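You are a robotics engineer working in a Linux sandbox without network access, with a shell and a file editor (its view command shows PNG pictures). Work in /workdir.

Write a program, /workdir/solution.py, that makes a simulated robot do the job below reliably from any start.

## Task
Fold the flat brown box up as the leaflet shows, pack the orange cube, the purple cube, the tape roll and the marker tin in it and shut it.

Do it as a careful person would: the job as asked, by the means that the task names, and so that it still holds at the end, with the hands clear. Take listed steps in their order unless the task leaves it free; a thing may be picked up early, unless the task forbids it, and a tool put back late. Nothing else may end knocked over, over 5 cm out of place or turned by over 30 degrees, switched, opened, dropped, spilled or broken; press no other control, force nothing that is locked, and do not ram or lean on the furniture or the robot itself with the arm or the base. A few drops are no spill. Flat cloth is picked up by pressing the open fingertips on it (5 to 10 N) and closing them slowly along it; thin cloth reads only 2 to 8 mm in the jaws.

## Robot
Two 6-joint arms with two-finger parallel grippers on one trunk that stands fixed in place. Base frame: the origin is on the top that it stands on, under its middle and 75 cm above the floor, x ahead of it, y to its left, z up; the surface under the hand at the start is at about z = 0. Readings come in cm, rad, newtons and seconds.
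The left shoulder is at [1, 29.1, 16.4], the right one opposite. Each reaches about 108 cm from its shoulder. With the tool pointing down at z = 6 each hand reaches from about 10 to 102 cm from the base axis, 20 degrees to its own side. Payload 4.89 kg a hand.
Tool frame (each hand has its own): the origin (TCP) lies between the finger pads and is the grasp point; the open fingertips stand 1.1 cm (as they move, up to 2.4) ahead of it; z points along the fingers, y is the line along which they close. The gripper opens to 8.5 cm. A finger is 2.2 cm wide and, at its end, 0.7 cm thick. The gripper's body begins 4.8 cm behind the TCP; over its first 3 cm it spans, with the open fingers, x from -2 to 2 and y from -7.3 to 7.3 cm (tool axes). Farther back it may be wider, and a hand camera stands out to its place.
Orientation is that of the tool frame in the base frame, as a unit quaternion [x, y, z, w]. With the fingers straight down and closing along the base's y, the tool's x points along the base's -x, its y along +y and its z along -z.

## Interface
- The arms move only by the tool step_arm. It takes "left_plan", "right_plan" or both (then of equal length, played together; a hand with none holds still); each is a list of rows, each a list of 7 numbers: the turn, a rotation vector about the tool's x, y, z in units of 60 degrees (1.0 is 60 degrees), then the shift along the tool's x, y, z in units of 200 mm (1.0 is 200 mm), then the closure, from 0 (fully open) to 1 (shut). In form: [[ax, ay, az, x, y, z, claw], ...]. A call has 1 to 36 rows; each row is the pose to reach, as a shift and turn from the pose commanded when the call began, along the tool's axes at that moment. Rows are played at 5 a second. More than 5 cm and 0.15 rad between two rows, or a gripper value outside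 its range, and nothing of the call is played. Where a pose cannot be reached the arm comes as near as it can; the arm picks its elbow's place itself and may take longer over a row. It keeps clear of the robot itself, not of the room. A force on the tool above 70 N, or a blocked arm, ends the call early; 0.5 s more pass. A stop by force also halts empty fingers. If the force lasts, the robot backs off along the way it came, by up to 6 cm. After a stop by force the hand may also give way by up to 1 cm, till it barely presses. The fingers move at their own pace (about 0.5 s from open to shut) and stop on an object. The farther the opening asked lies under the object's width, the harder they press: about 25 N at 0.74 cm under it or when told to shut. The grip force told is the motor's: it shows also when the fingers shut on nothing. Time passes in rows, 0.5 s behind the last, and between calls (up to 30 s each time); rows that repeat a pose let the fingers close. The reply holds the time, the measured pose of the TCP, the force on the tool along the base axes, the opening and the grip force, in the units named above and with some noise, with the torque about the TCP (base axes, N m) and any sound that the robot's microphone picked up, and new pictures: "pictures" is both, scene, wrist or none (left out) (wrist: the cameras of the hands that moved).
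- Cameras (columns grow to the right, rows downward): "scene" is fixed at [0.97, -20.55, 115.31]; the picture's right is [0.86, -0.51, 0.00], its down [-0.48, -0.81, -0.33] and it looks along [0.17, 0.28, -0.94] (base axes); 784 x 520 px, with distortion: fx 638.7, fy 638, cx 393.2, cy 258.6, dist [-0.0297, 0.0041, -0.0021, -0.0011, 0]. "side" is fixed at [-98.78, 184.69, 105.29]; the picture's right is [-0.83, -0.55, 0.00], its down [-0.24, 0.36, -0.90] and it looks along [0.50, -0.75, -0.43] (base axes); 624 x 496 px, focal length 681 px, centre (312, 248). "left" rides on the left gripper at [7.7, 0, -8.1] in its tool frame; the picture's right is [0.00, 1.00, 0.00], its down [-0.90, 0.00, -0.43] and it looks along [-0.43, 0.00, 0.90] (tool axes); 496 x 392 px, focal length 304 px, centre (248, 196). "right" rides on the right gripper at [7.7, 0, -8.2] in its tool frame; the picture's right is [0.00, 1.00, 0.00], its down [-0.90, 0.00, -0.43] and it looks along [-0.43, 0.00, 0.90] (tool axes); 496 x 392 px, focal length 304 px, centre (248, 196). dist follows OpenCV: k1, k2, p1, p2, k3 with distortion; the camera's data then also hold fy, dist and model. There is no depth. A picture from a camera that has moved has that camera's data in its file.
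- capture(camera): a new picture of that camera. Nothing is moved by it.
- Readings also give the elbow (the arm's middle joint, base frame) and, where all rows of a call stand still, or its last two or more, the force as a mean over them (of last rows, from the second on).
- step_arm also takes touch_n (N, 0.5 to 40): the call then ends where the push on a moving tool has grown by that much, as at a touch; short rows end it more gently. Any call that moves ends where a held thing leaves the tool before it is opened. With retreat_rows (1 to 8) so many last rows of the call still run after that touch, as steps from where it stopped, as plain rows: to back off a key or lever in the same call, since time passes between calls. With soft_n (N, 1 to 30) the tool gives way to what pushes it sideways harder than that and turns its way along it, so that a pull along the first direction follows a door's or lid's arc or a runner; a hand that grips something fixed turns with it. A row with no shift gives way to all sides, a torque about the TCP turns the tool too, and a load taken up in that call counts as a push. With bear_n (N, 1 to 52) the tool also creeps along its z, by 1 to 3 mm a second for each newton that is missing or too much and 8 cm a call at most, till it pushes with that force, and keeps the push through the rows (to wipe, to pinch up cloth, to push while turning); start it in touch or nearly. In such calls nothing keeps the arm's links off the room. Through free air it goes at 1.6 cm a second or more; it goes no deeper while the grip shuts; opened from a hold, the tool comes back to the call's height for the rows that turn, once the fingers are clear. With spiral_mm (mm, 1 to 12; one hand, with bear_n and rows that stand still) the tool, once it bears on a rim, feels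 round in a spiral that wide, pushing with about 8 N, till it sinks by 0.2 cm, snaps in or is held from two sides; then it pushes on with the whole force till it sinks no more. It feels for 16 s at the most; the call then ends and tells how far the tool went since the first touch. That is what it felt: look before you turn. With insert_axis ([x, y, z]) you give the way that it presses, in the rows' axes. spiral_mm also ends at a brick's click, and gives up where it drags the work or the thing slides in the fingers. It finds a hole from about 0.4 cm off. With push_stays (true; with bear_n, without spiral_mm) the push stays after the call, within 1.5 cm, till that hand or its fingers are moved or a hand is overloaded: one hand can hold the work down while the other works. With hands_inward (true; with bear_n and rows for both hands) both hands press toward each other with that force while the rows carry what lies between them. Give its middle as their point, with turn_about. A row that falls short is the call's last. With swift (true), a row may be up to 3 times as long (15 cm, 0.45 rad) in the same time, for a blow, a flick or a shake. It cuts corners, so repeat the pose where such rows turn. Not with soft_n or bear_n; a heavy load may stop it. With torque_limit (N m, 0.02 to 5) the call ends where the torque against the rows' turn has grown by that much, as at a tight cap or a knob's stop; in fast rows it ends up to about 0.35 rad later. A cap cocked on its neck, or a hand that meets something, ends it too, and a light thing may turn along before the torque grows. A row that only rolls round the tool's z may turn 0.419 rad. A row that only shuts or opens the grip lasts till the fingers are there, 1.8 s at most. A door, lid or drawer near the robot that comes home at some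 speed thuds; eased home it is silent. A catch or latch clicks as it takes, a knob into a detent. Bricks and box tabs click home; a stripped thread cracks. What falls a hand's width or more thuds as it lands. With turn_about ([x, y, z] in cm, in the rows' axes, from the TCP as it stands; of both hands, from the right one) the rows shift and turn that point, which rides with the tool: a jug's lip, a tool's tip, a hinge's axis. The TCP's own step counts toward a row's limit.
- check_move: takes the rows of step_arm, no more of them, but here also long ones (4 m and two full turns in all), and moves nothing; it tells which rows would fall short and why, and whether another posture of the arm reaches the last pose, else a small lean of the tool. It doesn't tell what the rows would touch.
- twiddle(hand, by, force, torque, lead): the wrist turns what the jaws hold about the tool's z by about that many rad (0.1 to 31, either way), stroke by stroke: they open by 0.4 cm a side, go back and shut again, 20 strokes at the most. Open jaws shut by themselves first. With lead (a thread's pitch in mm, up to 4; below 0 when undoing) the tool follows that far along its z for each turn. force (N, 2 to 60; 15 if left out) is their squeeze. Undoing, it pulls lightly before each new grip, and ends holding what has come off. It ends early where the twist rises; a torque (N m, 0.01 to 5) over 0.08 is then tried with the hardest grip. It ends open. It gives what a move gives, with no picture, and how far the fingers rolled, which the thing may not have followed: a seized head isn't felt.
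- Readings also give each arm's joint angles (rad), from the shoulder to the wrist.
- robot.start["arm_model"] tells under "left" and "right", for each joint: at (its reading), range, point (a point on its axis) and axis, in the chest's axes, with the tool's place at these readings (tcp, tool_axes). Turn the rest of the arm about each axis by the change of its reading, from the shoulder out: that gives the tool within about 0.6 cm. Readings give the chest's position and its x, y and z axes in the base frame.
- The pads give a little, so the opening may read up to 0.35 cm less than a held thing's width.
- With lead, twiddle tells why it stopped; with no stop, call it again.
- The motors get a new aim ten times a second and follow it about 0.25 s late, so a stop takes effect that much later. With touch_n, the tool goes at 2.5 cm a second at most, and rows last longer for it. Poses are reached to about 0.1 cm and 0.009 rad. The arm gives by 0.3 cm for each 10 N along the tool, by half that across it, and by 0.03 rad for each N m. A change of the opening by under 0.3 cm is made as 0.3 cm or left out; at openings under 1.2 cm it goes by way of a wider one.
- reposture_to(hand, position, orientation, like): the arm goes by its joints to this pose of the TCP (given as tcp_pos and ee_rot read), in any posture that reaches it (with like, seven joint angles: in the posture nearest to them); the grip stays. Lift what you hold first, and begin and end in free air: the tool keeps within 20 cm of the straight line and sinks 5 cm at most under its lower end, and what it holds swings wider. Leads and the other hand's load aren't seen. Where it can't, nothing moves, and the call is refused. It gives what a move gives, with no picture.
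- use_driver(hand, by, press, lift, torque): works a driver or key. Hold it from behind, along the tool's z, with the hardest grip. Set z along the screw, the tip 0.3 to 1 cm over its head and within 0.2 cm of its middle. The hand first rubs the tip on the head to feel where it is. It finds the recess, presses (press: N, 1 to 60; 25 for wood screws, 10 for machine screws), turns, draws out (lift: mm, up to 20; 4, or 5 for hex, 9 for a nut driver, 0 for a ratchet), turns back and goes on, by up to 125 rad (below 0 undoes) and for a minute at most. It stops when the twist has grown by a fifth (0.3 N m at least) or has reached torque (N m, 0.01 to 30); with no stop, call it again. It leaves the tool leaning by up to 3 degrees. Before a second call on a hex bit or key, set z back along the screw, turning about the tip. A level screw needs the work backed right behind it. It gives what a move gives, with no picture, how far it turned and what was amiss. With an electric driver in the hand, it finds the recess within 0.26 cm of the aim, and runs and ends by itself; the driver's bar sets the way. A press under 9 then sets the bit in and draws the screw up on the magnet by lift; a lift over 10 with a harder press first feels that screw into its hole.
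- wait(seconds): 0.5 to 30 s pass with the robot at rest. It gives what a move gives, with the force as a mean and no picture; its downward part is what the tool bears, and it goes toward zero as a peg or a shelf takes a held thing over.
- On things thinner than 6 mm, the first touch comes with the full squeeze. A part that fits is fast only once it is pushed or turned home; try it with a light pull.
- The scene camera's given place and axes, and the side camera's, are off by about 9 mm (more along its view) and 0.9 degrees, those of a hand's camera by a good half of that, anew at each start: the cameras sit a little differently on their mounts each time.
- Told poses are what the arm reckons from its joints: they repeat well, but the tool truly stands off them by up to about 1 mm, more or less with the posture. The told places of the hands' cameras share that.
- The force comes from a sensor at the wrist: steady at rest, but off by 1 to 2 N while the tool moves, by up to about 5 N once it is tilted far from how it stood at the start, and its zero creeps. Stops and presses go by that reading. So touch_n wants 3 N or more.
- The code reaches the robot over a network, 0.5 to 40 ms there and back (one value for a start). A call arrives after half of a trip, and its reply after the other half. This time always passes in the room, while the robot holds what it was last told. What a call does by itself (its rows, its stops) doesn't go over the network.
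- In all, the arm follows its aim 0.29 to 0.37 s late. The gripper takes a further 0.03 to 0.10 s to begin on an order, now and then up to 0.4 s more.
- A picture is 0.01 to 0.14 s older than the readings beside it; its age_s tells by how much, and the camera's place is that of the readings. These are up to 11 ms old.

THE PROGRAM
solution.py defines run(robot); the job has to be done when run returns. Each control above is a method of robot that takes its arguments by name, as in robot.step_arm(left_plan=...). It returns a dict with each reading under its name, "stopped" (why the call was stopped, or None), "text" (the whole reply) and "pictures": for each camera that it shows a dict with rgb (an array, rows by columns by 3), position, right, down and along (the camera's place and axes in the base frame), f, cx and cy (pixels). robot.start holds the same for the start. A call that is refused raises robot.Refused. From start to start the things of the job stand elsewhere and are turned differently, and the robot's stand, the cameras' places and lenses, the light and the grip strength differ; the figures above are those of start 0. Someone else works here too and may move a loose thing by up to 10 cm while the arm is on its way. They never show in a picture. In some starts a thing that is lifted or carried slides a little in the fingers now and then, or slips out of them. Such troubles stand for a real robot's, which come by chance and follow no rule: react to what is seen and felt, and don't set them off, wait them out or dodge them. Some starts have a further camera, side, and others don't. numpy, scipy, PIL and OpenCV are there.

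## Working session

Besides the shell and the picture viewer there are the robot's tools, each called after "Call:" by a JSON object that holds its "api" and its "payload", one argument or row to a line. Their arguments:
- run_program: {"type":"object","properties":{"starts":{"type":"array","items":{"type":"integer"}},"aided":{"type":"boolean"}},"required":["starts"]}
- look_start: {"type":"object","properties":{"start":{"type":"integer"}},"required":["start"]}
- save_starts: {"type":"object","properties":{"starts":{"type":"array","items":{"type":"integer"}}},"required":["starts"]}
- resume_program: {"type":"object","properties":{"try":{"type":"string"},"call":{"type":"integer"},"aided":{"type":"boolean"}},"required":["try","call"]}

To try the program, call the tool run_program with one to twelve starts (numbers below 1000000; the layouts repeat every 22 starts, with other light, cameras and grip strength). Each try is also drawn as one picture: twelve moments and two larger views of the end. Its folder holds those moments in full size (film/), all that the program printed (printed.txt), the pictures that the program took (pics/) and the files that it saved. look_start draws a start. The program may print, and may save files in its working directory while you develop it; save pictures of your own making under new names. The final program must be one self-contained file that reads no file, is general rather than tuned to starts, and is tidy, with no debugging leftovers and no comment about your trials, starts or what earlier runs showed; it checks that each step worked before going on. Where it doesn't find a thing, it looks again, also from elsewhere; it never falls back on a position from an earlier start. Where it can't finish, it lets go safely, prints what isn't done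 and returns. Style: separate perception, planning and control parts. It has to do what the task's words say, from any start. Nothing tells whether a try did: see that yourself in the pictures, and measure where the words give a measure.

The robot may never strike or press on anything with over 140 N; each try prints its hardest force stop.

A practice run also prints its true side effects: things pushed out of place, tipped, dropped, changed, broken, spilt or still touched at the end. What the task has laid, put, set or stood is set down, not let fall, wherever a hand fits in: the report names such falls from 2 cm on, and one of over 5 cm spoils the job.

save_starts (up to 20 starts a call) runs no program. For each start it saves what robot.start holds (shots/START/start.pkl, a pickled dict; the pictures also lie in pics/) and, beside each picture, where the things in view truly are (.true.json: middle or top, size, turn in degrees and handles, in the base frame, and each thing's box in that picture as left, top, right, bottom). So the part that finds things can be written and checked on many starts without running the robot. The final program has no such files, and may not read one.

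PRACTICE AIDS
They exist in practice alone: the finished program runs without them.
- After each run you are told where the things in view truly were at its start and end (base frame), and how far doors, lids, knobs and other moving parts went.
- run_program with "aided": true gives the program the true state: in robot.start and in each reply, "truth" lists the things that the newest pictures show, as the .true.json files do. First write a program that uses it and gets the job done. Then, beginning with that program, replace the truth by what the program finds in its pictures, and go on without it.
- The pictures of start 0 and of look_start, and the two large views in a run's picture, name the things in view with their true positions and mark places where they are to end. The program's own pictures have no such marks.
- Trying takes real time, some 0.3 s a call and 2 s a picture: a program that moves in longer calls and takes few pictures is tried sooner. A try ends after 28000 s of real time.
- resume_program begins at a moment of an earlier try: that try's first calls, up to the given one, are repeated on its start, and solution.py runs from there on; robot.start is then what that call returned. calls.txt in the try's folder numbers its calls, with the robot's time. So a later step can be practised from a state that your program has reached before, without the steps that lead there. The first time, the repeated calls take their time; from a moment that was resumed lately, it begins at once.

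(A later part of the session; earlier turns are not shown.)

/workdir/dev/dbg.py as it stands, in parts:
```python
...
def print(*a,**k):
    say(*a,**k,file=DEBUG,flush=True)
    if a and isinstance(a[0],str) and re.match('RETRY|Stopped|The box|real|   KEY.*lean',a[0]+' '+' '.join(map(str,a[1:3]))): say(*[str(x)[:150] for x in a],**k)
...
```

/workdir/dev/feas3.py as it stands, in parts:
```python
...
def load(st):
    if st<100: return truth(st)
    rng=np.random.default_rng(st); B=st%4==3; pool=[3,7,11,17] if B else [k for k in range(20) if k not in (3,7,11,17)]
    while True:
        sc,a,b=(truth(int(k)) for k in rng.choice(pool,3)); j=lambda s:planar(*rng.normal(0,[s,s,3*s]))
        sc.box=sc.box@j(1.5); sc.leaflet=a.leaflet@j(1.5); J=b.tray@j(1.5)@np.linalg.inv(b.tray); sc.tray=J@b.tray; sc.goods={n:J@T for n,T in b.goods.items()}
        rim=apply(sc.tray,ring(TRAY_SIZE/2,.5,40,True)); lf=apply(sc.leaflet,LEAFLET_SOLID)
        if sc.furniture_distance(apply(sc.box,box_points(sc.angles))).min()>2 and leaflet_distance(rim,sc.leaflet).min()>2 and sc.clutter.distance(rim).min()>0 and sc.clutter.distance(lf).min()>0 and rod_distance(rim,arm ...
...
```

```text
truly, at the start (base frame, cm): flat brown box middle [7.9, -20.7, 0.2], turned -19.0 degrees; orange cube middle [14.8, -75.0, 2.1], turned 176.0 degrees; flat brown box inside top [8.0, -20.6, 0.3], turned -19.0 degrees; purple cube middle [5.5, -73.2, 2.1], turned 164.0 degrees; tape roll middle [16.8, -64.7, 1.4], turned 169.0 degrees; marker tin middle [7.5, -62.9, 1.9], turned 169.0 degrees; test lamp switch middle [41.7, -86.1, 3.0], turned to 7.0 degrees (shut -7.0, open 7.0); violet test lamp middle [43.6, -83.6, 4.2], turned 142.0 degrees; small white box middle [48.1, 10.1, 3.4], turned -90.0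 degrees; goods tray middle [11.2, -68.7, 0.7], turned 169.0 degrees; flat box leaflet middle [39.8, -16.9, 13.3], turned -94.0 degrees; tracker power switch middle [44.5, -100.0, 5.1], turned to -7.0 degrees (shut -7.0, open 7.0); log key middle [44.5, -105.0, 4.8], slid to -0.0 (shut 0.0, open 0.5); flat brown box right lid wing middle [26.4, -1.1, 0.2], turned to 0.0 degrees (shut 90.0, open 0.0)
truly, at the end (base frame, cm): flat brown box middle [19.9, 12.4, 0.2], turned 165.0 degrees; orange cube middle [24.5, 14.9, 2.0], turned 29.0 degrees; flat brown box inside top [19.9, 12.2, 0.3], turned 165.0 degrees; purple cube middle [17.6, 16.8, 2.0], turned 14.0 degrees; tape roll middle [15.3, 9.6, 1.3], turned -121.0 degrees; marker tin middle [22.8, 7.7, 1.8], turned -106.0 degrees; flat brown box left front ear middle [28.8, 19.9, 2.7], turned to 89.6 degrees (shut 90.0, open 0.0); flat brown box wall top middle [22.5, 21.6, 5.2], turned to 87.5 degrees (shut 90.0, open 0.0); flat brown box front wall middle [22.6, 22.0, 2.7], turned to 89.4 degrees (shut 90.0, open 0.0); flat brown box inner wall middle [22.4, 21.3, 2.7], turned to 91.6 degrees (shut 90.0, open 0.0); flat brown box lid flap middle [22.2, 20.4, 2.4], turned to 103.3 degrees (shut 90.0, open 0.0); flat brown box left side middle [29.0, 9.9, 2.7], turned to 89.5 degrees (shut 90.0, open 0.0); flat brown box left lid wing middle [28.6, 9.8, 2.8], turned to 87.9 degrees (shut 90.0, open 0.0); flat brown box lid middle [19.8, 11.9, 4.8], turned to 91.9 degrees (shut 90.0, open 0.0); table scale tare button middle [19.4, 37.0, 1.9], slid to -0.0 (shut 0.0, open 0.2); table scale middle [28.0, 42.5, 0.9], turned -90.0 degrees
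truly, parts that move: test lamp switch turns from -7 (shut) to 7 (open) degrees: 7 at the start, 7 to 7 on the way, 7 at the end; tracker power switch turns from -7 (shut) to 7 (open) degrees: -7 at the start, -7 to -7 on the way, -7 at the end; log key slides from 0 (shut) to 5 (open) mm: -0 at the start, -0 to -0 on the way, -0 at the end; flat brown box right lid wing turns from 90 (shut) to 0 (open) degrees: 0 at the start, 0 to 149 on the way, 89 at the end; flat brown box lid flap turns from 90 (shut) to 0 (open) degrees: 0 at the start, 0 to 172 on the way, 103.3 at the end; table scale tare button slides from 0 (shut) to 2 (open) mm: -0 at the start, -0 to -0 on the way, -0 at the end; flat brown box right side turns from 90 (shut) to 0 (open) degrees: 0 at the start, 0 to 144.2 on the way, 89.2 at the end; flat brown box right back ear turns from 90 (shut) to 0 (open) degrees: 0 at the start, -22.3 to 144.2 on the way, 85.6 at the end
RETRY the purple cube is not between the fingers
The box is folded, packed and shut.
later {'flap': 103.3, 'Lside': 89.5, 'Lwing': 87.9, 'lid': 91.9}
later {'flap': 103.3, 'Lside': 89.5, 'Lwing': 87.9, 'lid': 91.9}
real 1921.2718143463135

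start 82: the program ran to its end; ended at 1293 s after 510 calls; force stops 0; side effects: none; picture: runs/110_start82/film.png
truly, at the start (base frame, cm): flat brown box middle [14.6, 21.9, 0.2], turned 26.0 degrees; orange cube middle [6.4, -26.3, 2.1], turned 95.0 degrees; flat brown box inside top [14.6, 22.1, 0.3], turned 26.0 degrees; purple cube middle [6.8, -16.9, 2.1], turned 83.0 degrees; tape roll middle [16.9, -26.7, 1.4], turned 88.0 degrees; marker tin middle [17.3, -17.3, 1.9], turned 88.0 degrees; flat box leaflet middle [46.7, 18.7, 13.3], turned -77.0 degrees; record key middle [49.5, -70.0, 4.8], slid to -0.0 (shut 0.0, open 0.5); calibration key middle [49.5, -65.0, 4.8], slid to -0.0 (shut 0.0, open 0.5); log key middle [49.5, -60.0, 4.8], slid to -0.0 (shut 0.0, open 0.5); tracker power switch middle [49.5, -55.0, 5.1], turned to -7.0 degrees (shut -7.0, open 7.0); mailer box lid middle [79.0, 5.3, 7.5], turned to -0.0 degrees (shut 0.0, open 125.0); flat brown box right front ear middle [30.8, 15.8, 0.2], turned to -0.0 degrees (shut 90.0, open 0.0); large mailer box middle [82.2, 5.2, 4.1], turned -91.0 degrees; test lamp switch middle [46.7, -41.1, 3.0], turned to 7.0 degrees (shut -7.0, open 7.0); violet test lamp middle [48.6, -38.6, 4.2], turned 142.0 degrees
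truly, at the end (base frame, cm): flat brown box middle [20.9, 11.5, 0.2], turned 178.0 degrees; orange cube middle [24.9, 7.6, 2.0], turned 178.0 degrees; flat brown box inside top [20.9, 11.3, 0.3], turned 178.0 degrees; purple cube middle [25.0, 14.9, 2.0], turned -137.0 degrees; tape roll middle [17.2, 7.7, 1.3], turned -122.0 degrees; marker tin middle [17.2, 15.0, 1.8], turned 127.0 degrees; flat brown box wall top middle [21.2, 21.1, 5.2], turned to 89.4 degrees (shut 90.0, open 0.0); flat brown box left front ear middle [27.7, 20.9, 2.7], turned to 89.6 degrees (shut 90.0, open 0.0); flat brown box front wall middle [21.2, 21.4, 2.7], turned to 89.4 degrees (shut 90.0, open 0.0); flat brown box inner wall middle [21.2, 20.7, 2.7], turned to 89.8 degrees (shut 90.0, open 0.0); flat brown box lid flap middle [21.2, 19.8, 2.4], turned to 103.3 degrees (shut 90.0, open 0.0); flat brown box left side middle [30.3, 11.2, 2.7], turned to 89.8 degrees (shut 90.0, open 0.0); flat brown box left lid wing middle [29.9, 11.0, 2.8], turned to 87.9 degrees (shut 90.0, open 0.0); flat brown box lid middle [20.9, 11.0, 4.8], turned to 91.8 degrees (shut 90.0, open 0.0); flat box leaflet middle [46.7, 18.7, 13.3], turned -77.0 degrees; flat brown box right lid wing middle [11.9, 11.5, 2.8], turned to 88.9 degrees (shut 90.0, open 0.0)
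truly, parts that move: record key slides from 0 (shut) to 5 (open) mm: -0 at the start, -0 to -0 on the way, -0 at the end; calibration key slides from 0 (shut) to 5 (open) mm: -0 at the start, -0 to -0 on the way, -0 at the end; log key slides from 0 (shut) to 5 (open) mm: -0 at the start, -0 to -0 on the way, -0 at the end; tracker power switch turns from -7 (shut) to 7 (open) degrees: -7 at the start, -7 to -7 on the way, -7 at the end; mailer box lid turns from 0 (shut) to 125 (open) degrees: -0 at the start, -0 to -0 on the way, -0 at the end; flat brown box right front ear turns from 90 (shut) to 0 (open) degrees: -0 at the start, -26.8 to 145.1 on the way, 89.6 at the end; test lamp switch turns from -7 (shut) to 7 (open) degrees: 7 at the start, 7 to 7 on the way, 7 at the end; flat brown box right side turns from 90 (shut) to 0 (open) degrees: 0 at the start, 0 to 145.9 on the way, 89.2 at the end
RETRY the marker tin is not between the fingers
The box is folded, packed and shut.
later {'flap': 103.3, 'Lside': 89.8, 'Lwing': 87.9, 'lid': 91.8}
later {'flap': 103.3, 'Lside': 89.8, 'Lwing': 87.9, 'lid': 91.8}
real 1925.3342108726501

start 83: the program ran to its end; ended at 1297 s after 537 calls; force stops 0; side effects: none; picture: runs/110_start83/film.png
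truly, at the start (base frame, cm): flat brown box middle [13.3, -19.8, 0.2], turned -19.0 degrees; orange cube middle [10.8, -65.5, 2.1], turned 38.0 degrees; flat brown box inside top [13.4, -19.7, 0.3], turned -19.0 degrees; purple cube middle [18.8, -60.6, 2.1], turned 26.0 degrees; tape roll middle [16.2, -74.5, 1.4], turned 31.0 degrees; marker tin middle [24.2, -69.6, 1.9], turned 31.0 degrees; goods tray middle [17.6, -67.8, 0.7], turned 31.0 degrees; flat box leaflet middle [45.7, -20.7, 13.3], turned -87.0 degrees; small white box middle [48.1, 10.1, 3.4], turned -90.0 degrees; flat brown box right lid wing middle [31.7, -0.1, 0.2], turned to 0.0 degrees (shut 90.0, open 0.0); test lamp switch middle [41.7, -86.1, 3.0], turned to 7.0 degrees (shut -7.0, open 7.0); flat brown box right back ear middle [28.6, -12.0, 0.2], turned to 0.0 degrees (shut 90.0, open 0.0); violet test lamp middle [43.6, -83.6, 4.2], turned 142.0 degrees; flat brown box lid middle [21.2, 3.2, 0.2], turned to 0.0 degrees (shut 90.0, open 0.0); flat brown box lid flap middle [24.9, 14.0, 0.2], turned to 0.0 degrees (shut 90.0, open 0.0); flat brown box back wall middle [17.3, -8.1, 0.2], turned to -0.0 degrees (shut 90.0, open 0.0)
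truly, at the end (base frame, cm): flat brown box middle [18.7, -11.2, 0.2], turned 11.0 degrees; orange cube middle [15.5, -15.5, 2.0], turned -140.0 degrees; flat brown box inside top [18.7, -11.0, 0.3], turned 11.0 degrees; purple cube middle [22.9, -14.1, 2.0], turned -79.0 degrees; tape roll middle [21.6, -6.8, 1.3], turned -160.0 degrees; marker tin middle [14.1, -8.1, 1.8], turned 26.0 degrees; flat brown box right front ear middle [26.8, -19.4, 2.7], turned to 89.6 degrees (shut 90.0, open 0.0); flat brown box wall top middle [20.4, -20.6, 5.2], turned to 87.7 degrees (shut 90.0, open 0.0); flat brown box front wall middle [20.5, -20.9, 2.7], turned to 89.4 degrees (shut 90.0, open 0.0); flat brown box inner wall middle [20.4, -20.2, 2.7], turned to 91.4 degrees (shut 90.0, open 0.0); flat brown box lid flap middle [20.2, -19.4, 2.4], turned to 103.3 degrees (shut 90.0, open 0.0); flat brown box left front ear middle [14.1, -21.8, 2.7], turned to 89.6 degrees (shut 90.0, open 0.0); flat brown box right side middle [28.0, -9.4, 2.7], turned to 89.5 degrees (shut 90.0, open 0.0); flat brown box right lid wing middle [27.5, -9.3, 2.8], turned to 87.9 degrees (shut 90.0, open 0.0); flat brown box lid middle [18.6, -10.7, 4.8], turned to 91.8 degrees (shut 90.0, open 0.0); flat box leaflet middle [45.7, -20.7, 13.3], turned -87.0 degrees
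truly, parts that move: flat brown box right lid wing turns from 90 (shut) to 0 (open) degrees: 0 at the start, 0 to 127.7 on the way, 87.9 at the end; test lamp switch turns from -7 (shut) to 7 (open) degrees: 7 at the start, 7 to 7 on the way, 7 at the end; flat brown box right back ear turns from 90 (shut) to 0 (open) degrees: 0 at the start, -21.2 to 145.2 on the way, 89.9 at the end; flat brown box lid turns from 90 (shut) to 0 (open) degrees: 0 at the start, -3.2 to 118 on the way, 91.8 at the end; flat brown box lid flap turns from 90 (shut) to 0 (open) degrees: 0 at the start, 0 to 172 on the way, 103.3 at the end; flat brown box back wall turns from 90 (shut) to 0 (open) degrees: -0 at the start, -1.1 to 90.5 on the way, 90.5 at the end; tracker power switch turns from -7 (shut) to 7 (open) degrees: -7 at the start, -7 to -7 on the way, -7 at the end; log key slides from 0 (shut) to 5 (open) mm: -0 at the start, -0 to -0 on the way, -0 at the end
RETRY the card's edge is not where it was seen
The box is folded, packed and shut.
later {'flap': 103.3, 'Rside': 89.5, 'Rwing': 87.9, 'lid': 91.8}
later {'flap': 103.3, 'Rside': 89.5, 'Rwing': 87.9, 'lid': 91.8}
real 1770.8401327133179

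start 56: the program ran to its end; ended at 1438 s after 547 calls; force stops 0; side effects: none; picture: runs/110_start56/film.png
truly, at the start (base frame, cm): flat brown box middle [18.9, 22.6, 0.2], turned -29.0 degrees; orange cube middle [19.5, -12.9, 2.1], turned 20.0 degrees; flat brown box inside top [18.9, 22.8, 0.3], turned -29.0 degrees; purple cube middle [28.7, -10.7, 2.1], turned 8.0 degrees; tape roll middle [22.0, -23.1, 1.4], turned 13.0 degrees; marker tin middle [31.1, -20.9, 1.9], turned 13.0 degrees; flat box leaflet middle [53.3, 21.9, 13.3], turned -99.0 degrees; mailer box lid middle [79.0, 5.3, 7.5], turned to -0.0 degrees (shut 0.0, open 125.0); violet test lamp middle [48.6, -38.6, 4.2], turned 142.0 degrees; flat brown box right back ear middle [35.3, 27.8, 0.2], turned to 0.0 degrees (shut 90.0, open 0.0); flat brown box right lid wing middle [40.3, 39.0, 0.2], turned to 0.0 degrees (shut 90.0, open 0.0); test lamp switch middle [46.7, -41.1, 3.0], turned to 7.0 degrees (shut -7.0, open 7.0); large mailer box middle [82.2, 5.2, 4.1], turned -91.0 degrees; flat brown box right side middle [29.3, 16.9, 0.2], turned to 0.0 degrees (shut 90.0, open 0.0); small white box middle [53.1, 55.1, 3.4], turned -90.0 degrees; goods tray middle [25.4, -17.1, 0.7], turned 13.0 degrees
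truly, at the end (base frame, cm): flat brown box middle [25.1, 16.4, 0.2], turned 169.0 degrees; orange cube middle [29.6, 19.2, 2.0], turned -86.0 degrees; flat brown box inside top [25.1, 16.2, 0.3], turned 169.0 degrees; purple cube middle [22.2, 20.2, 2.0], turned 49.0 degrees; tape roll middle [28.1, 11.7, 1.3], turned 66.0 degrees; marker tin middle [20.8, 13.4, 1.8], turned 170.0 degrees; flat brown box left front ear middle [33.3, 24.6, 2.7], turned to 89.6 degrees (shut 90.0, open 0.0); flat brown box wall top middle [26.9, 25.8, 5.2], turned to 87.6 degrees (shut 90.0, open 0.0); flat brown box front wall middle [26.9, 26.1, 2.7], turned to 89.4 degrees (shut 90.0, open 0.0); flat brown box inner wall middle [26.8, 25.4, 2.7], turned to 91.5 degrees (shut 90.0, open 0.0); flat brown box lid flap middle [26.6, 24.6, 2.4], turned to 103.3 degrees (shut 90.0, open 0.0); flat brown box right front ear middle [20.5, 27.0, 2.7], turned to 89.6 degrees (shut 90.0, open 0.0); flat brown box left side middle [34.3, 14.6, 2.7], turned to 89.5 degrees (shut 90.0, open 0.0); flat brown box left lid wing middle [33.9, 14.5, 2.8], turned to 87.9 degrees (shut 90.0, open 0.0); flat brown box lid middle [25.0, 15.9, 4.8], turned to 91.8 degrees (shut 90.0, open 0.0); flat box leaflet middle [53.3, 21.9, 13.3], turned -99.0 degrees
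truly, parts that move: mailer box lid turns from 0 (shut) to 125 (open) degrees: -0 at the start, -0 to -0 on the way, -0 at the end; flat brown box right back ear turns from 90 (shut) to 0 (open) degrees: 0 at the start, -19.3 to 151.4 on the way, 85.8 at the end; flat brown box right lid wing turns from 90 (shut) to 0 (open) degrees: 0 at the start, 0 to 148.2 on the way, 87.4 at the end; test lamp switch turns from -7 (shut) to 7 (open) degrees: 7 at the start, 7 to 7 on the way, 7 at the end; flat brown box right side turns from 90 (shut) to 0 (open) degrees: 0 at the start, 0 to 143.1 on the way, 89.4 at the end; flat brown box back wall turns from 90 (shut) to 0 (open) degrees: -0 at the start, -1.5 to 90.5 on the way, 90.5 at the end; flat brown box lid turns from 90 (shut) to 0 (open) degrees: 0 at the start, -3.2 to 117.2 on the way, 91.8 at the end; flat brown box left lid wing turns from 90 (shut) to 0 (open) degrees: 0 at the start, 0 to 122.5 on the way, 87.9 at the end
RETRY the orange cube is no longer where it was seen
RETRY the purple cube is no longer where it was seen
The box is folded, packed and shut.
later {'flap': 103.3, 'Lside': 89.5, 'Lwing': 87.9, 'lid': 91.8}
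later {'flap': 103.3, 'Lside': 89.5, 'Lwing': 87.9, 'lid': 91.8}
real 2022.8452098369598

start 58: the program ran to its end; ended at 1229 s after 478 calls; force stops 0; side effects: parcel tray right was pushed out of place; picture: runs/110_start58/film.png
truly, at the start (base frame, cm): flat brown box middle [19.0, 16.0, 0.2], turned 18.0 degrees; orange cube middle [25.2, -19.3, 2.1], turned -87.0 degrees; flat brown box inside top [19.0, 16.2, 0.3], turned 18.0 degrees; purple cube middle [24.5, -28.7, 2.1], turned -99.0 degrees; tape roll middle [14.8, -18.5, 1.4], turned -94.0 degrees; marker tin middle [14.1, -27.9, 1.9], turned -94.0 degrees; flat box leaflet middle [49.1, 17.1, 13.3], turned -76.0 degrees; tracker power switch middle [49.5, -55.0, 5.1], turned to -7.0 degrees (shut -7.0, open 7.0); test lamp switch middle [46.7, -41.1, 3.0], turned to 7.0 degrees (shut -7.0, open 7.0); violet test lamp middle [48.6, -38.6, 4.2], turned 142.0 degrees; log key middle [49.5, -60.0, 4.8], slid to -0.0 (shut 0.0, open 0.5); flat brown box right front ear middle [34.2, 7.8, 0.2], turned to -0.0 degrees (shut 90.0, open 0.0); calibration key middle [49.5, -65.0, 4.8], slid to -0.0 (shut 0.0, open 0.5); blue marker box middle [71.5, -47.0, 3.4], turned -102.0 degrees; flat brown box right side middle [30.4, 19.7, 0.2], turned to 0.0 degrees (shut 90.0, open 0.0); flat brown box inner wall middle [24.6, -1.2, 0.2], turned to 0.0 degrees (shut 90.0, open 0.0)
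truly, at the end (base frame, cm): flat brown box middle [18.0, 10.1, 0.2], turned 169.0 degrees; orange cube middle [23.2, 12.5, 2.0], turned -142.0 degrees; flat brown box inside top [18.0, 9.9, 0.3], turned 169.0 degrees; purple cube middle [15.0, 14.2, 2.0], turned -146.0 degrees; tape roll middle [21.1, 5.7, 1.3], turned 3.0 degrees; marker tin middle [13.8, 7.0, 1.8], turned 154.0 degrees; flat brown box left front ear middle [26.2, 18.3, 2.7], turned to 89.6 degrees (shut 90.0, open 0.0); flat brown box wall top middle [19.8, 19.5, 5.2], turned to 87.5 degrees (shut 90.0, open 0.0); flat brown box front wall middle [19.9, 19.9, 2.7], turned to 89.4 degrees (shut 90.0, open 0.0); flat brown box inner wall middle [19.8, 19.2, 2.7], turned to 91.7 degrees (shut 90.0, open 0.0); flat brown box lid flap middle [19.6, 18.3, 2.4], turned to 103.3 degrees (shut 90.0, open 0.0); flat brown box right front ear middle [13.4, 20.7, 2.7], turned to 89.6 degrees (shut 90.0, open 0.0); flat brown box left side middle [27.3, 8.3, 2.7], turned to 89.5 degrees (shut 90.0, open 0.0); flat brown box left lid wing middle [26.9, 8.2, 2.8], turned to 87.9 degrees (shut 90.0, open 0.0); flat brown box lid middle [18.0, 9.6, 4.8], turned to 91.8 degrees (shut 90.0, open 0.0); flat box leaflet middle [49.1, 17.1, 13.3], turned -76.0 degrees
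truly, parts that move: tracker power switch turns from -7 (shut) to 7 (open) degrees: -7 at the start, -7 to -7 on the way, -7 at the end; test lamp switch turns from -7 (shut) to 7 (open) degrees: 7 at the start, 7 to 7 on the way, 7 at the end; log key slides from 0 (shut) to 5 (open) mm: -0 at the start, -0 to -0 on the way, -0 at the end; flat brown box right front ear turns from 90 (shut) to 0 (open) degrees: -0 at the start, -21.3 to 144.1 on the way, 89.6 at the end; calibration key slides from 0 (shut) to 5 (open) mm: -0 at the start, -0 to -0 on the way, -0 at the end; flat brown box right side turns from 90 (shut) to 0 (open) degrees: 0 at the start, 0 to 143.9 on the way, 89.4 at the end; flat brown box inner wall turns from 90 (shut) to 0 (open) degrees: 0 at the start, 0 to 123.6 on the way, 91.7 at the end; record key slides from 0 (shut) to 5 (open) mm: -0 at the start, -0 to -0 on the way, -0 at the end
RETRY the right hand's move ended early (stopped in row 21 (right hand): the held thing left the tool; the commanded pose is now the measured one)
The box is folded, packed and shut.
later {'flap': 103.3, 'Lside': 89.5, 'Lwing': 87.9, 'lid': 91.8}
later {'flap': 103.3, 'Lside': 89.5, 'Lwing': 87.9, 'lid': 91.8}
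real 1920.7975385189056

start 62: the program ran to its end; ended at 1259 s after 499 calls; force stops 0; side effects: none; picture: runs/110_start62/film.png
truly, at the start (base frame, cm): flat brown box middle [13.0, 19.7, 0.2], turned 17.0 degrees; orange cube middle [19.8, -25.9, 2.1], turned 129.0 degrees; flat brown box inside top [13.0, 19.8, 0.3], turned 17.0 degrees; purple cube middle [14.9, -17.9, 2.1], turned 117.0 degrees; tape roll middle [28.7, -20.3, 1.4], turned 122.0 degrees; marker tin middle [23.8, -12.4, 1.9], turned 122.0 degrees; flat box leaflet middle [52.9, 21.6, 13.3], turned -94.0 degrees; mailer box lid middle [79.0, 5.3, 7.5], turned to -0.0 degrees (shut 0.0, open 125.0); blue marker box middle [71.5, -47.0, 3.4], turned -102.0 degrees; tracker power switch middle [49.5, -55.0, 5.1], turned to -7.0 degrees (shut -7.0, open 7.0); violet test lamp middle [48.6, -38.6, 4.2], turned 142.0 degrees; large mailer box middle [82.2, 5.2, 4.1], turned -91.0 degrees; test lamp switch middle [46.7, -41.1, 3.0], turned to 7.0 degrees (shut -7.0, open 7.0); log key middle [49.5, -60.0, 4.8], slid to -0.0 (shut 0.0, open 0.5); calibration key middle [49.5, -65.0, 4.8], slid to -0.0 (shut 0.0, open 0.5); flat brown box right front ear middle [28.0, 11.1, 0.2], turned to -0.0 degrees (shut 90.0, open 0.0)
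truly, at the end (base frame, cm): flat brown box middle [26.9, 22.1, 0.2], turned 139.0 degrees; orange cube middle [32.5, 22.5, 2.0], turned 5.0 degrees; flat brown box inside top [26.8, 22.0, 0.3], turned 139.0 degrees; purple cube middle [26.6, 27.3, 2.0], turned -175.0 degrees; tape roll middle [27.4, 17.0, 1.3], turned 153.0 degrees; marker tin middle [21.7, 22.0, 1.8], turned 63.0 degrees; flat brown box wall top middle [33.1, 29.4, 5.2], turned to 89.4 degrees (shut 90.0, open 0.0); flat brown box front wall middle [33.4, 29.6, 2.7], turned to 89.4 degrees (shut 90.0, open 0.0); flat brown box inner wall middle [32.9, 29.1, 2.7], turned to 89.8 degrees (shut 90.0, open 0.0); flat brown box lid flap middle [32.3, 28.4, 2.4], turned to 103.3 degrees (shut 90.0, open 0.0); flat box leaflet middle [52.9, 21.6, 13.3], turned -94.0 degrees; flat brown box right front ear middle [28.2, 33.6, 2.7], turned to 89.6 degrees (shut 90.0, open 0.0); flat brown box left side middle [34.0, 16.0, 2.7], turned to 89.5 degrees (shut 90.0, open 0.0); flat brown box left lid wing middle [33.6, 16.1, 2.8], turned to 87.9 degrees (shut 90.0, open 0.0); flat brown box lid middle [26.6, 21.8, 4.8], turned to 91.8 degrees (shut 90.0, open 0.0); flat brown box right lid wing middle [19.9, 27.8, 2.8], turned to 88.9 degrees (shut 90.0, open 0.0)
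truly, parts that move: mailer box lid turns from 0 (shut) to 125 (open) degrees: -0 at the start, -0 to -0 on the way, -0 at the end; tracker power switch turns from -7 (shut) to 7 (open) degrees: -7 at the start, -7 to -7 on the way, -7 at the end; test lamp switch turns from -7 (shut) to 7 (open) degrees: 7 at the start, 7 to 7 on the way, 7 at the end; log key slides from 0 (shut) to 5 (open) mm: -0 at the start, -0 to -0 on the way, -0 at the end; calibration key slides from 0 (shut) to 5 (open) mm: -0 at the start, -0 to -0 on the way, -0 at the end; flat brown box right front ear turns from 90 (shut) to 0 (open) degrees: -0 at the start, -15 to 144.3 on the way, 89.6 at the end; flat brown box right side turns from 90 (shut) to 0 (open) degrees: 0 at the start, 0 to 141.8 on the way, 89.4 at the end; flat brown box right back ear turns from 90 (shut) to 0 (open) degrees: 0 at the start, -15 to 150.1 on the way, 85.7 at the end
The box is folded, packed and shut.
later {'flap': 103.3, 'Lside': 89.5, 'Lwing': 87.9, 'lid': 91.8}
later {'flap': 103.3, 'Lside': 89.5, 'Lwing': 87.9, 'lid': 91.8}
real 1787.9735605716705
```

```bash
cd /workdir; grep -n "STOP\|RETRY" runs/110_start76/debug.txt runs/110_start58/debug.txt | cut -c1-330; head -30 runs/110_start76/debug.txt | cut -c1-200; python3 - <<'EOF'
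import pickle,glob,json
for run in ('110_start76','110_start58','110_start67','110_start87'):
    L=pickle.load(open(f'/workdir/runs/{run}/log.pkl','rb')); last=None
    for i,e in enumerate(L):
        for t in e['truth'] or []:
            if 'parcel tray' in t['name']:
                if (t['name'],t['centre'])!=last: print(run,i,e['call'],t)
                last=(t['name'],t['centre'])
EOF
```

```text
runs/110_start76/debug.txt:155:STOP stopped in row 20 (right hand): the force on the tool passed its limit at 70 N (the readings are from after the stop); the commanded pose is now the measured one [ 2.2  -0.41  2.68  2.26  1.56 -0.07] [1.35 0.57 1.87 2.65 1.18 0.51]
runs/110_start76/debug.txt:182:STOP stopped in row 5 (left hand): the held thing left the tool; the commanded pose is now the measured one [ 1.66 -0.45  2.33  1.7   1.61 -0.18] [ 1.08  0.42  2.    2.33  1.16 -1.82]
runs/110_start76/debug.txt:271:STOP stopped in row 5 (right hand): the held thing left the tool; the commanded pose is now the measured one [ 0.16 -0.09  2.39  2.    1.27 -1.62] [ 0.62  0.12  2.16  2.28  1.21 -1.74]
runs/110_start58/debug.txt:214:STOP stopped in row 21 (right hand): the held thing left the tool; the commanded pose is now the measured one [ 1.   -0.3   1.75  1.46  1.57 -0.53] [0.81 0.16 2.01 2.17 1.57 1.42]
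runs/110_start58/debug.txt:215:RETRY the right hand's move ended early (stopped in row 21 (right hand): the held thing left the tool; the commanded pose is now the measured one)
   pattern leaflet 0.93
   survey fit 0.99 0.91 623.5
   pattern leaflet 0.88
   pattern tray 1.0
     = find_furniture True call 32 log 11 ([14.0, 23.5], 14)
      T find_furniture err=(0.1, 0.0, 0, 0)
   pattern orange cube 0.5
   pattern purple cube 0.88
   pattern tape roll 0.55
   pattern marker tin 1.0
   view right 0.84 0
   pattern orange cube 1.0
   view left 0.44 2
   view left 0.45 0
   view right 0.4 2
   view right 0.28 2
   survey fit 0.99 0.95 993.5
   pattern leaflet 0.94
   pattern tray 1.0
     = find_furniture True call 43 log 16 ([13.9, 23.5], 14)
      T find_furniture err=(0.0, -0.0, 0, 0)
plan right side right 2.7 1.8 off -5 z [ 0.  0. -1.] t 113
   confirm 1.0 0.99 60.5 0.04 0.1
      T confirm_box err=(0.0, 0.0, 0, 0)
   press [ 0.5 12.4 45.1] [-1.1  5.7 46.6] [0.   0.02 0.  ]
   pin [-6.6 -4.9  0.6] [ 0.4 -0.  -0.9] [-1.1  5.7 46.6]
   edge [15.04 -5.03  0.03] [3.  0.1 1.4]
   edge [15.02 -5.02  0.05] [7.3 0.5 0.5]
   edge [14.93 -5.03  0.04] [10.7  1.3 -0.5]
   edge [14.9  -5.03  0.04] [12.7 -1.6 -0.7]
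```

View /workdir/runs/110_start76/film.png

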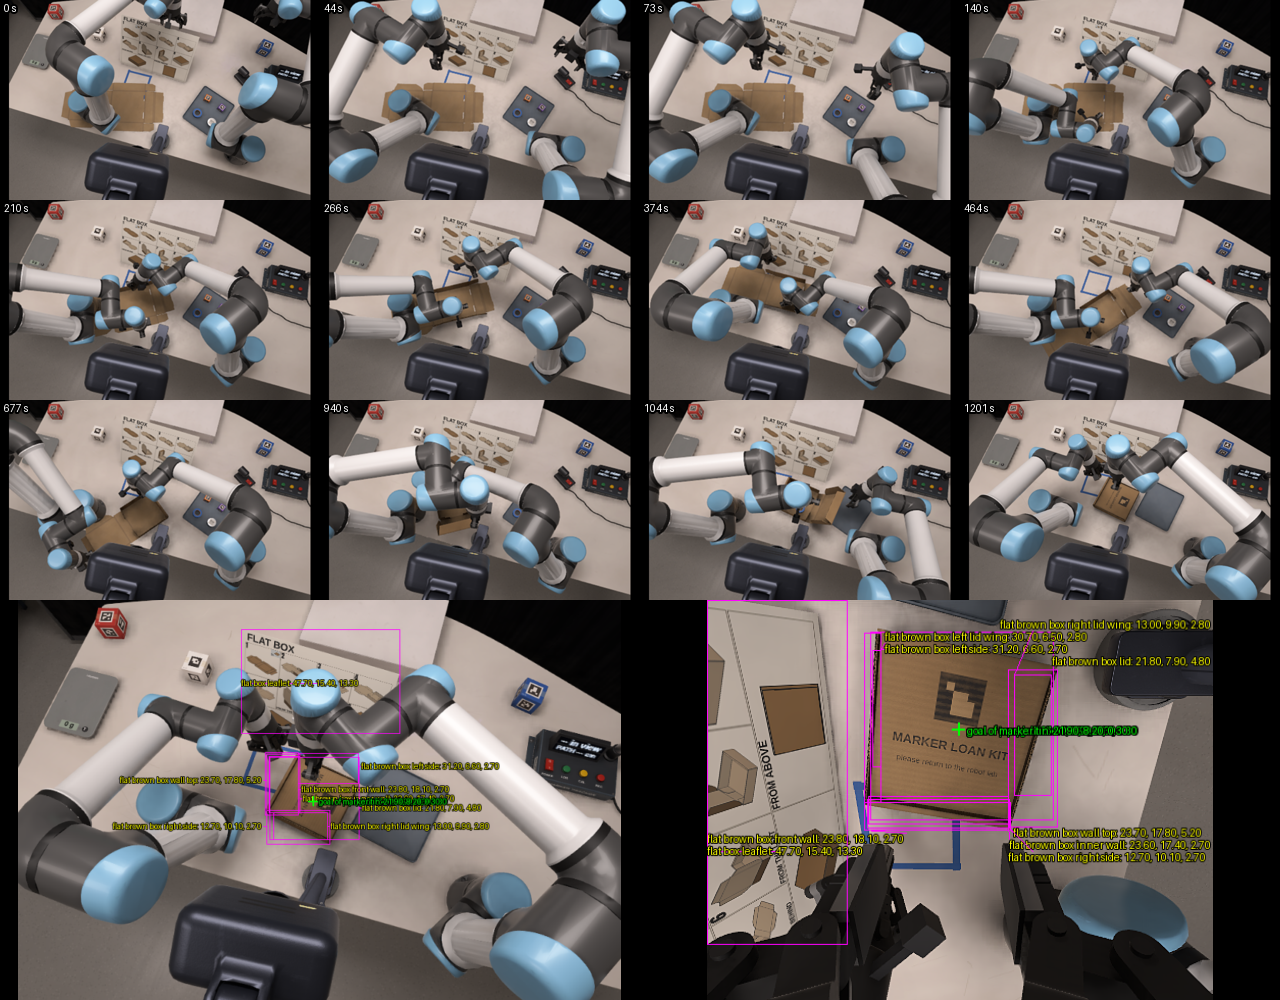

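```bash
cd /workdir && python3 - <<'EOF'
import pickle,glob,json
seen={}
for f in sorted(glob.glob('shots/*/pics/*.true.json')):
    d=json.load(open(f)); d=d if isinstance(d,list) else d.get('things',d)
    for t in d:
        if isinstance(t,dict) and ('tray' in t['name'] and 'goods' not in t['name']): seen.setdefault((t['name'],str(t.get('centre')),str(t.get('size')),t.get('yaw')),[]).append(f.split('/')[1])
for k,v in seen.items(): print(k,v)
names={}
for run in sorted(glob.glob('runs/110_*')):
    L=pickle.load(open(run+'/log.pkl','rb'))
    for i,e in enumerate(L):
        for t in e['truth'] or []:
            if not t['name'].startswith('flat'): names.setdefault(t['name'],(run[-7:],t.get('centre'),t.get('size')))
for k,v in names.items(): print(k,v)
EOF
cat dev/cl.py; ls runs/110_start76; tail -5 runs/110_start76/printed.txt
```

```text
orange cube ('start56', [19.5, -12.9, 2.1], [3.4, 3.4, 3.4])
purple cube ('start56', [28.7, -10.7, 2.1], [3.4, 3.4, 3.4])
tape roll ('start56', [22.0, -23.1, 1.4], [5.2, 4.9, 1.9])
marker tin ('start56', [31.1, -20.9, 1.9], [4.9, 4.9, 2.9])
table scale tare button ('start56', [24.4, 82.0, 1.9], None)
goods tray ('start56', [25.4, -17.1, 0.7], [21.0, 24.0, 1.3])
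test lamp switch ('start56', [46.7, -41.1, 3.0], None)
violet test lamp ('start56', [48.6, -38.6, 4.2], [7.2, 12.2, 8.3])
tracker power switch ('start56', [49.5, -55.0, 5.1], None)
log key ('start56', [49.5, -60.0, 4.8], None)
calibration key ('start56', [49.5, -65.0, 4.8], None)
record key ('start56', [49.5, -70.0, 4.8], None)
blue marker tile ('start56', [28.1, -17.2, -26.7], [2.8, 2.8, 2.4])
green marker tile ('start56', [28.1, -11.0, -26.7], [2.8, 2.8, 2.4])
blue marker box ('start59', [66.5, -47.0, 3.4], [6.8, 6.8, 6.8])
small white box ('start59', [48.1, 55.1, 3.4], [6.8, 6.8, 6.8])
table scale ('start69', [28.0, 42.5, 0.9], [17.0, 22.0, 1.8])
red marker box ('start83', [56.5, 44.0, 3.4], [6.8, 6.8, 6.8])
import pickle,sys,numpy as np
np.set_printoptions(precision=1,suppress=True,linewidth=220)
C=pickle.load(open(f'/workdir/runs/{sys.argv[1]}/calls.pkl','rb')); a,b=map(int,sys.argv[2:4])
for n,name,k,r in C:
    if a<=n<=b:
        print(n,name[:4],round(r['time_s'],1),{x[:5]:(np.round(y,1) if not isinstance(y,(bool,str)) else y) for x,y in k.items() if x not in('insert_axis','push_stays')},*[f"| {h[0]} p{np.array(r[h+'_tcp_pos'])} F{np.array(r[h+'_contact_force'])} w{r[h+'_grip_width']} g{r[h+'_gripper_force']}" for h in('left','right')],(r['stopped'] or '')[:60],r.get('heard',''))
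calls.pkl
calls.txt
debug.txt
film
film.png
log.pkl
pics
printed.txt
solution.py
The box is folded, packed and shut.
later {'flap': 103.3, 'lid': 91.8, 'Lside': 89.5, 'Lwing': 87.9}
later {'flap': 103.3, 'lid': 91.8, 'Lside': 89.5, 'Lwing': 87.9}
real 1673.9916636943817
```

```bash
cd /workdir && python3 - <<'EOF'
import pickle,numpy as np
np.set_printoptions(precision=1,suppress=True,linewidth=200)
for run in ('110_start76','110_start58','110_start82'):
    C=pickle.load(open(f'runs/{run}/calls.pkl','rb')); print(run)
    for n,name,k,r in C:
        p=np.array(r['left_tcp_pos']); e=np.array(r['left_elbow'])
        if p[1]>66 or e[1]>85: print(n,name,round(r['time_s']),p,e,np.array(r['left_contact_force']),r.get('heard'))
EOF
```

```text
110_start76
110_start58
110_start82
```

```bash
cd /workdir && grep -rl "parcel" runs/*/ shots start0 2>/dev/null | head; python3 - <<'EOF'
import pickle,numpy as np,json,glob
np.set_printoptions(precision=1,suppress=True,linewidth=200)
names={}
for f in sorted(glob.glob('shots/*/pics/*.true.json')):
    d=json.load(open(f))
    for t in (d if isinstance(d,list) else next(v for v in d.values() if isinstance(v,list))):
        if not t['name'].startswith('flat'): names.setdefault(t['name'],(f,t.get('centre'),t.get('size')))
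for k,v in names.items(): print(k,v)
for run in ('110_start76','110_start58'):
    C=pickle.load(open(f'runs/{run}/calls.pkl','rb')); print(run)
    for n,name,k,r in C:
        if r.get('heard'): print(n,name,round(r['time_s']),r.get('heard'))
EOF
ls shots/10/pics; grep -h SOUND runs/110_start76/debug.txt runs/110_start58/debug.txt; sed -n 140,165p runs/110_start76/debug.txt | cut -c1-200
```

```text
orange cube ('shots/0/pics/000_left.true.json', [32.2, -18.1, 2.1], [3.4, 3.4, 3.4])
purple cube ('shots/0/pics/000_left.true.json', [32.0, -27.5, 2.1], [3.4, 3.4, 3.4])
tape roll ('shots/0/pics/000_left.true.json', [21.8, -17.8, 1.4], [5.2, 4.9, 1.9])
marker tin ('shots/0/pics/000_left.true.json', [21.5, -27.2, 1.9], [4.9, 4.9, 2.9])
test lamp switch ('shots/0/pics/000_left.true.json', [46.7, -41.1, 3.0], None)
violet test lamp ('shots/0/pics/000_left.true.json', [48.6, -38.6, 4.2], [7.2, 12.2, 8.3])
tracker power switch ('shots/0/pics/000_left.true.json', [49.5, -55.0, 5.1], None)
log key ('shots/0/pics/000_left.true.json', [49.5, -60.0, 4.8], None)
calibration key ('shots/0/pics/000_left.true.json', [49.5, -65.0, 4.8], None)
mailer box lid ('shots/0/pics/000_left.true.json', [79.0, 5.3, 7.5], None)
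blue marker box ('shots/0/pics/000_left.true.json', [71.5, -47.0, 3.4], [6.8, 6.8, 6.8])
goods tray ('shots/0/pics/000_left.true.json', [26.6, -22.6, 0.7], [21.0, 24.0, 1.3])
large mailer box ('shots/0/pics/000_left.true.json', [82.2, 5.2, 4.1], [41.4, 27.5, 8.2])
small white box ('shots/11/pics/000_left.true.json', [48.1, 10.1, 3.4], [6.8, 6.8, 6.8])
record key ('shots/14/pics/000_left.true.json', [49.5, -70.0, 4.8], None)
110_start76
235 step_arm 576 click, click
110_start58
245 step_arm 598 click, click
368 step_arm 957 thud
000_left.json
000_left.png
000_left.true.json
000_right.json
000_right.png
000_right.true.json
000_scene.json
000_scene.png
000_scene.true.json
000_side.json
000_side.png
000_side.true.json
   SOUND 235 heard: click, click
   SOUND 245 heard: click, click
   SOUND 368 heard: thud
   SOUND 235 heard: click, click
   ratchet [-5.9 -9.2  5.3] F [-2.2 -0.1 43.4] w 0.0 call 240
      T ratchet LFE=89.6 Lside=89.3 RFE=89.6 Rside=89.3 err=(-0.2, 0.0, -1, 0) front=89.8 inner=90.0 rim=90.6
   view left 0.74 0
   fit 1.0 0.99 131.5 {'front': 91, 'inner': 90}
     = find_box True call 246 log 47 ([11.8, 12.9], 51)
      T find_box err=(-0.1, 0.0, 0, 0) rim=88.7
plan flap left 2.6 1.7 off 5 z [ 0.  0. -1.] t 594
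   confirm 1.0 0.99 70.0 0.29 0.4
      T confirm_box err=(-0.2, 0.3, -1, 0)
   press [ -4.  -13.3  47.6] [-0.5 -5.3 45.7] [-0.01 -0.01  0.  ]
   pin [ 0.  18.7  0.3] [ 0.   0.4 -0.9] [-0.5 -5.3 45.7]
   edge [-4.96 38.18 -0.25] [-1.1  5.3 -0.8]
   edge [-4.98 38.16 -0.27] [-2.5 11.  -0.8]
   edge [-4.98 38.17 -0.25] [-0.4 14.1 -0.9]
STOP stopped in row 20 (right hand): the force on the tool passed its limit at 70 N (the readings are from after the stop); the commanded pose is now the measured one [ 2.2  -0.41  2.68  2.26  1.56 -0
   press [ -2.9 -12.1  37.1] [-2.9 -3.1 36.5] [ 0.   -0.02  0.  ]
   peak [-5.1 33.3  3.4] F [-1.7  0.7 13.4] w 0.0 call 266
   view right 0.78 0
   fit 1.0 0.99 134.0 {'flap': 64}
     = find_box True call 270 log 50 ([11.8, 12.9], 51)
      T find_box err=(-0.1, 0.1, 0, 0) flap=57.1
slack left wing
   grip? left 0 [1.  0.  0.2] -1.3 -0.8
  move to [ 6. 15.] 75.0 for right wing 1.0
   confirm 1.0 0.99 31.5 0.09 0.1
```

View /workdir/start0/pics/000_side.png

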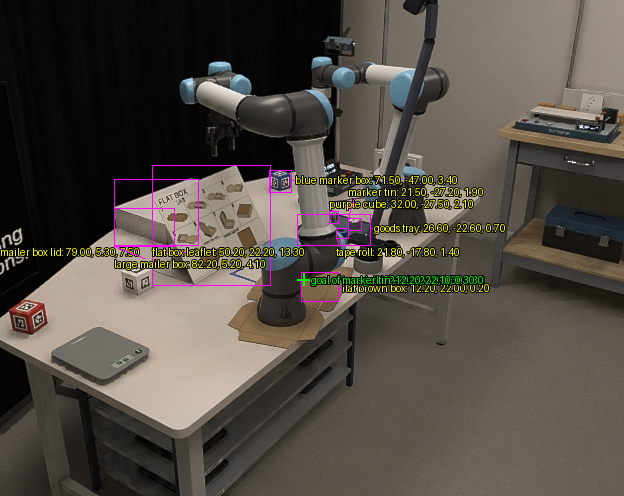

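```bash
cd /workdir && python3 - <<'EOF'
import pickle,glob
for run in sorted(glob.glob('runs/1[01]*_*')+glob.glob('runs/09*_*')+glob.glob('runs/08*_*')):
    try: L=pickle.load(open(run+'/log.pkl','rb'))
    except Exception: continue
    out=[]
    for i,e in enumerate(L):
        for t in e.get('truth') or []:
            c=t.get('centre')
            if c and (c[2]<-5 or 'parcel' in t['name']): out.append((i,round(e['reply']['time_s']) if 'reply' in e else 0,t['name'][:12],c,t.get('yaw')))
    if out: print(run,out[:6])
EOF
ls runs/110_start76/film runs/110_start76/pics | head -40; ls runs/110_start58/pics | head -5; ls runs/110_start58/film
```

```text
runs/093_start38 [(74, 987, 'blue marker ', [28.1, -17.2, -26.7], -90.0)]
runs/106_start5 [(54, 722, 'flat brown b', [-33.3, -0.8, -69.1], 167.0), (55, 729, 'flat brown b', [-33.3, -0.8, -69.1], 167.0)]
runs/106_start7 [(70, 992, 'blue marker ', [23.1, -62.2, -26.7], -90.0), (76, 1082, 'blue marker ', [23.1, -62.2, -26.7], -90.0), (76, 1082, 'green marker', [23.1, -56.0, -26.7], -90.0)]
runs/110_start56 [(80, 1170, 'blue marker ', [28.1, -17.2, -26.7], -90.0), (80, 1170, 'green marker', [28.1, -11.0, -26.7], -90.0), (83, 1214, 'blue marker ', [28.1, -17.2, -26.7], -90.0)]
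runs/110_start75 [(70, 1013, 'blue marker ', [23.1, -22.2, -26.7], -90.0), (76, 1091, 'blue marker ', [23.1, -22.2, -26.7], -90.0), (79, 1121, 'green marker', [23.1, -16.0, -26.7], -90.0)]
runs/110_start76/film:
00_0s.png
01_44s.png
02_73s.png
03_140s.png
04_210s.png
05_266s.png
06_374s.png
07_464s.png
08_677s.png
09_940s.png
10_1044s.png
11_1201s.png

runs/110_start76/pics:
000_left.json
000_left.png
000_right.json
000_right.png
000_scene.json
000_scene.png
000_side.json
000_side.png
006_left.json
006_left.png
010_left.json
010_left.png
013_left.json
013_left.png
015_left.json
015_left.png
019_left.json
019_left.png
022_left.json
022_left.png
026_right.json
026_right.png
030_right.json
030_right.png
033_right.json
000_left.json
000_left.png
000_right.json
000_right.png
000_scene.json
00_0s.png
01_39s.png
02_91s.png
03_134s.png
04_199s.png
05_284s.png
06_393s.png
07_551s.png
08_771s.png
09_918s.png
10_1076s.png
11_1229s.png
```

```bash
cd /workdir && python3 - <<'EOF'
import cv2,numpy as np,glob
a=cv2.imread('runs/110_start76/pics/000_side.png'); a=cv2.resize(a[200:,:450],None,fx=2,fy=2,interpolation=cv2.INTER_CUBIC)
a=(255*(a/255.)**0.6).astype(np.uint8)
b=cv2.imread('shots/11/pics/000_side.png') if glob.glob('shots/11/pics/000_side.png') else cv2.imread('shots/3/pics/000_side.png')
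b=cv2.resize(b,(745,592)); b=(255*(b/255.)**0.6).astype(np.uint8)
cv2.imwrite('view/a.png',np.hstack([a,b]))
EOF
ls shots/*/pics/000_side.png | wc -l; for r in runs/110*; do echo -n "$r $(ls $r/pics/000_side.png 2>/dev/null | wc -l); "; done
```

```text
20
runs/110_start56 1; runs/110_start58 1; runs/110_start59 1; runs/110_start62 1; runs/110_start67 1; runs/110_start69 1; runs/110_start70 1; runs/110_start75 1; runs/110_start76 1; runs/110_start82 1; runs/110_start83 1; runs/110_start87 1; 
```

View /workdir/view/a.png

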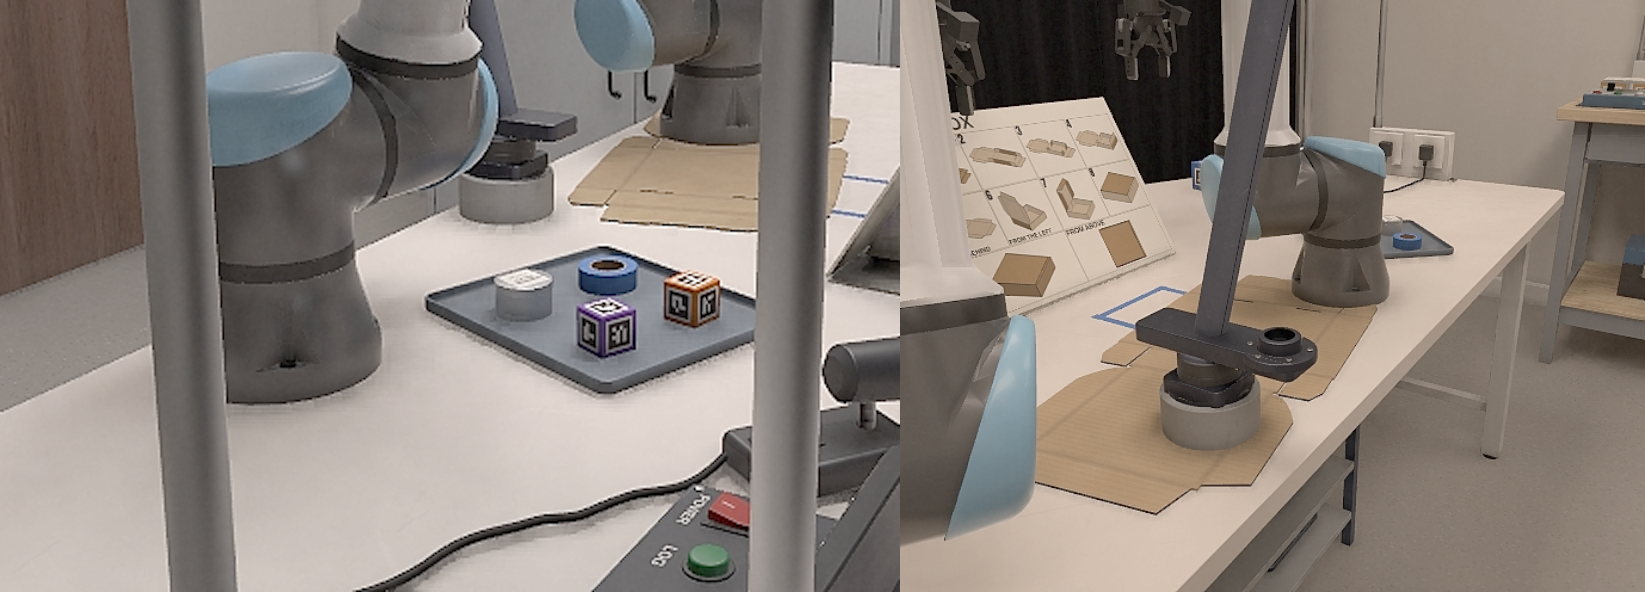

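```bash
cd /workdir && python3 - <<'EOF'
import pickle,glob,numpy as np
for run in sorted(glob.glob('runs/110_*')):
    L=pickle.load(open(run+'/log.pkl','rb')); last={}; out=[]
    for i,e in enumerate(L):
        for t in e.get('truth') or []:
            n=t['name']
            if n in('goods tray','flat box leaflet','small white box','table scale','blue marker box','violet test lamp') and t.get('centre'):
                if n in last and (np.abs(np.subtract(t['centre'],last[n][0])).max()>0.25 or abs(t['yaw']-last[n][1])>1): out.append((n,last[n],(t['centre'],t['yaw'],i,e['call'],round(e['reply']['time_s']))))
                last[n]=(t['centre'],t['yaw'],i,e['call'])
    print(run,*out,sep='\n    ')
EOF
```

```text
runs/110_start56
runs/110_start58
    ('goods tray', ([19.4, -23.6, 0.7], -94.0, 78, 428), ([21.5, -16.2, 0.7], -85.0, 79, 434, 1098))
runs/110_start59
runs/110_start62
runs/110_start67
runs/110_start69
runs/110_start70
runs/110_start75
runs/110_start76
    ('goods tray', ([23.5, -22.2, 0.7], -111.0, 79, 429), ([25.7, -16.5, 0.7], -103.0, 80, 435, 1067))
runs/110_start82
runs/110_start83
runs/110_start87
```

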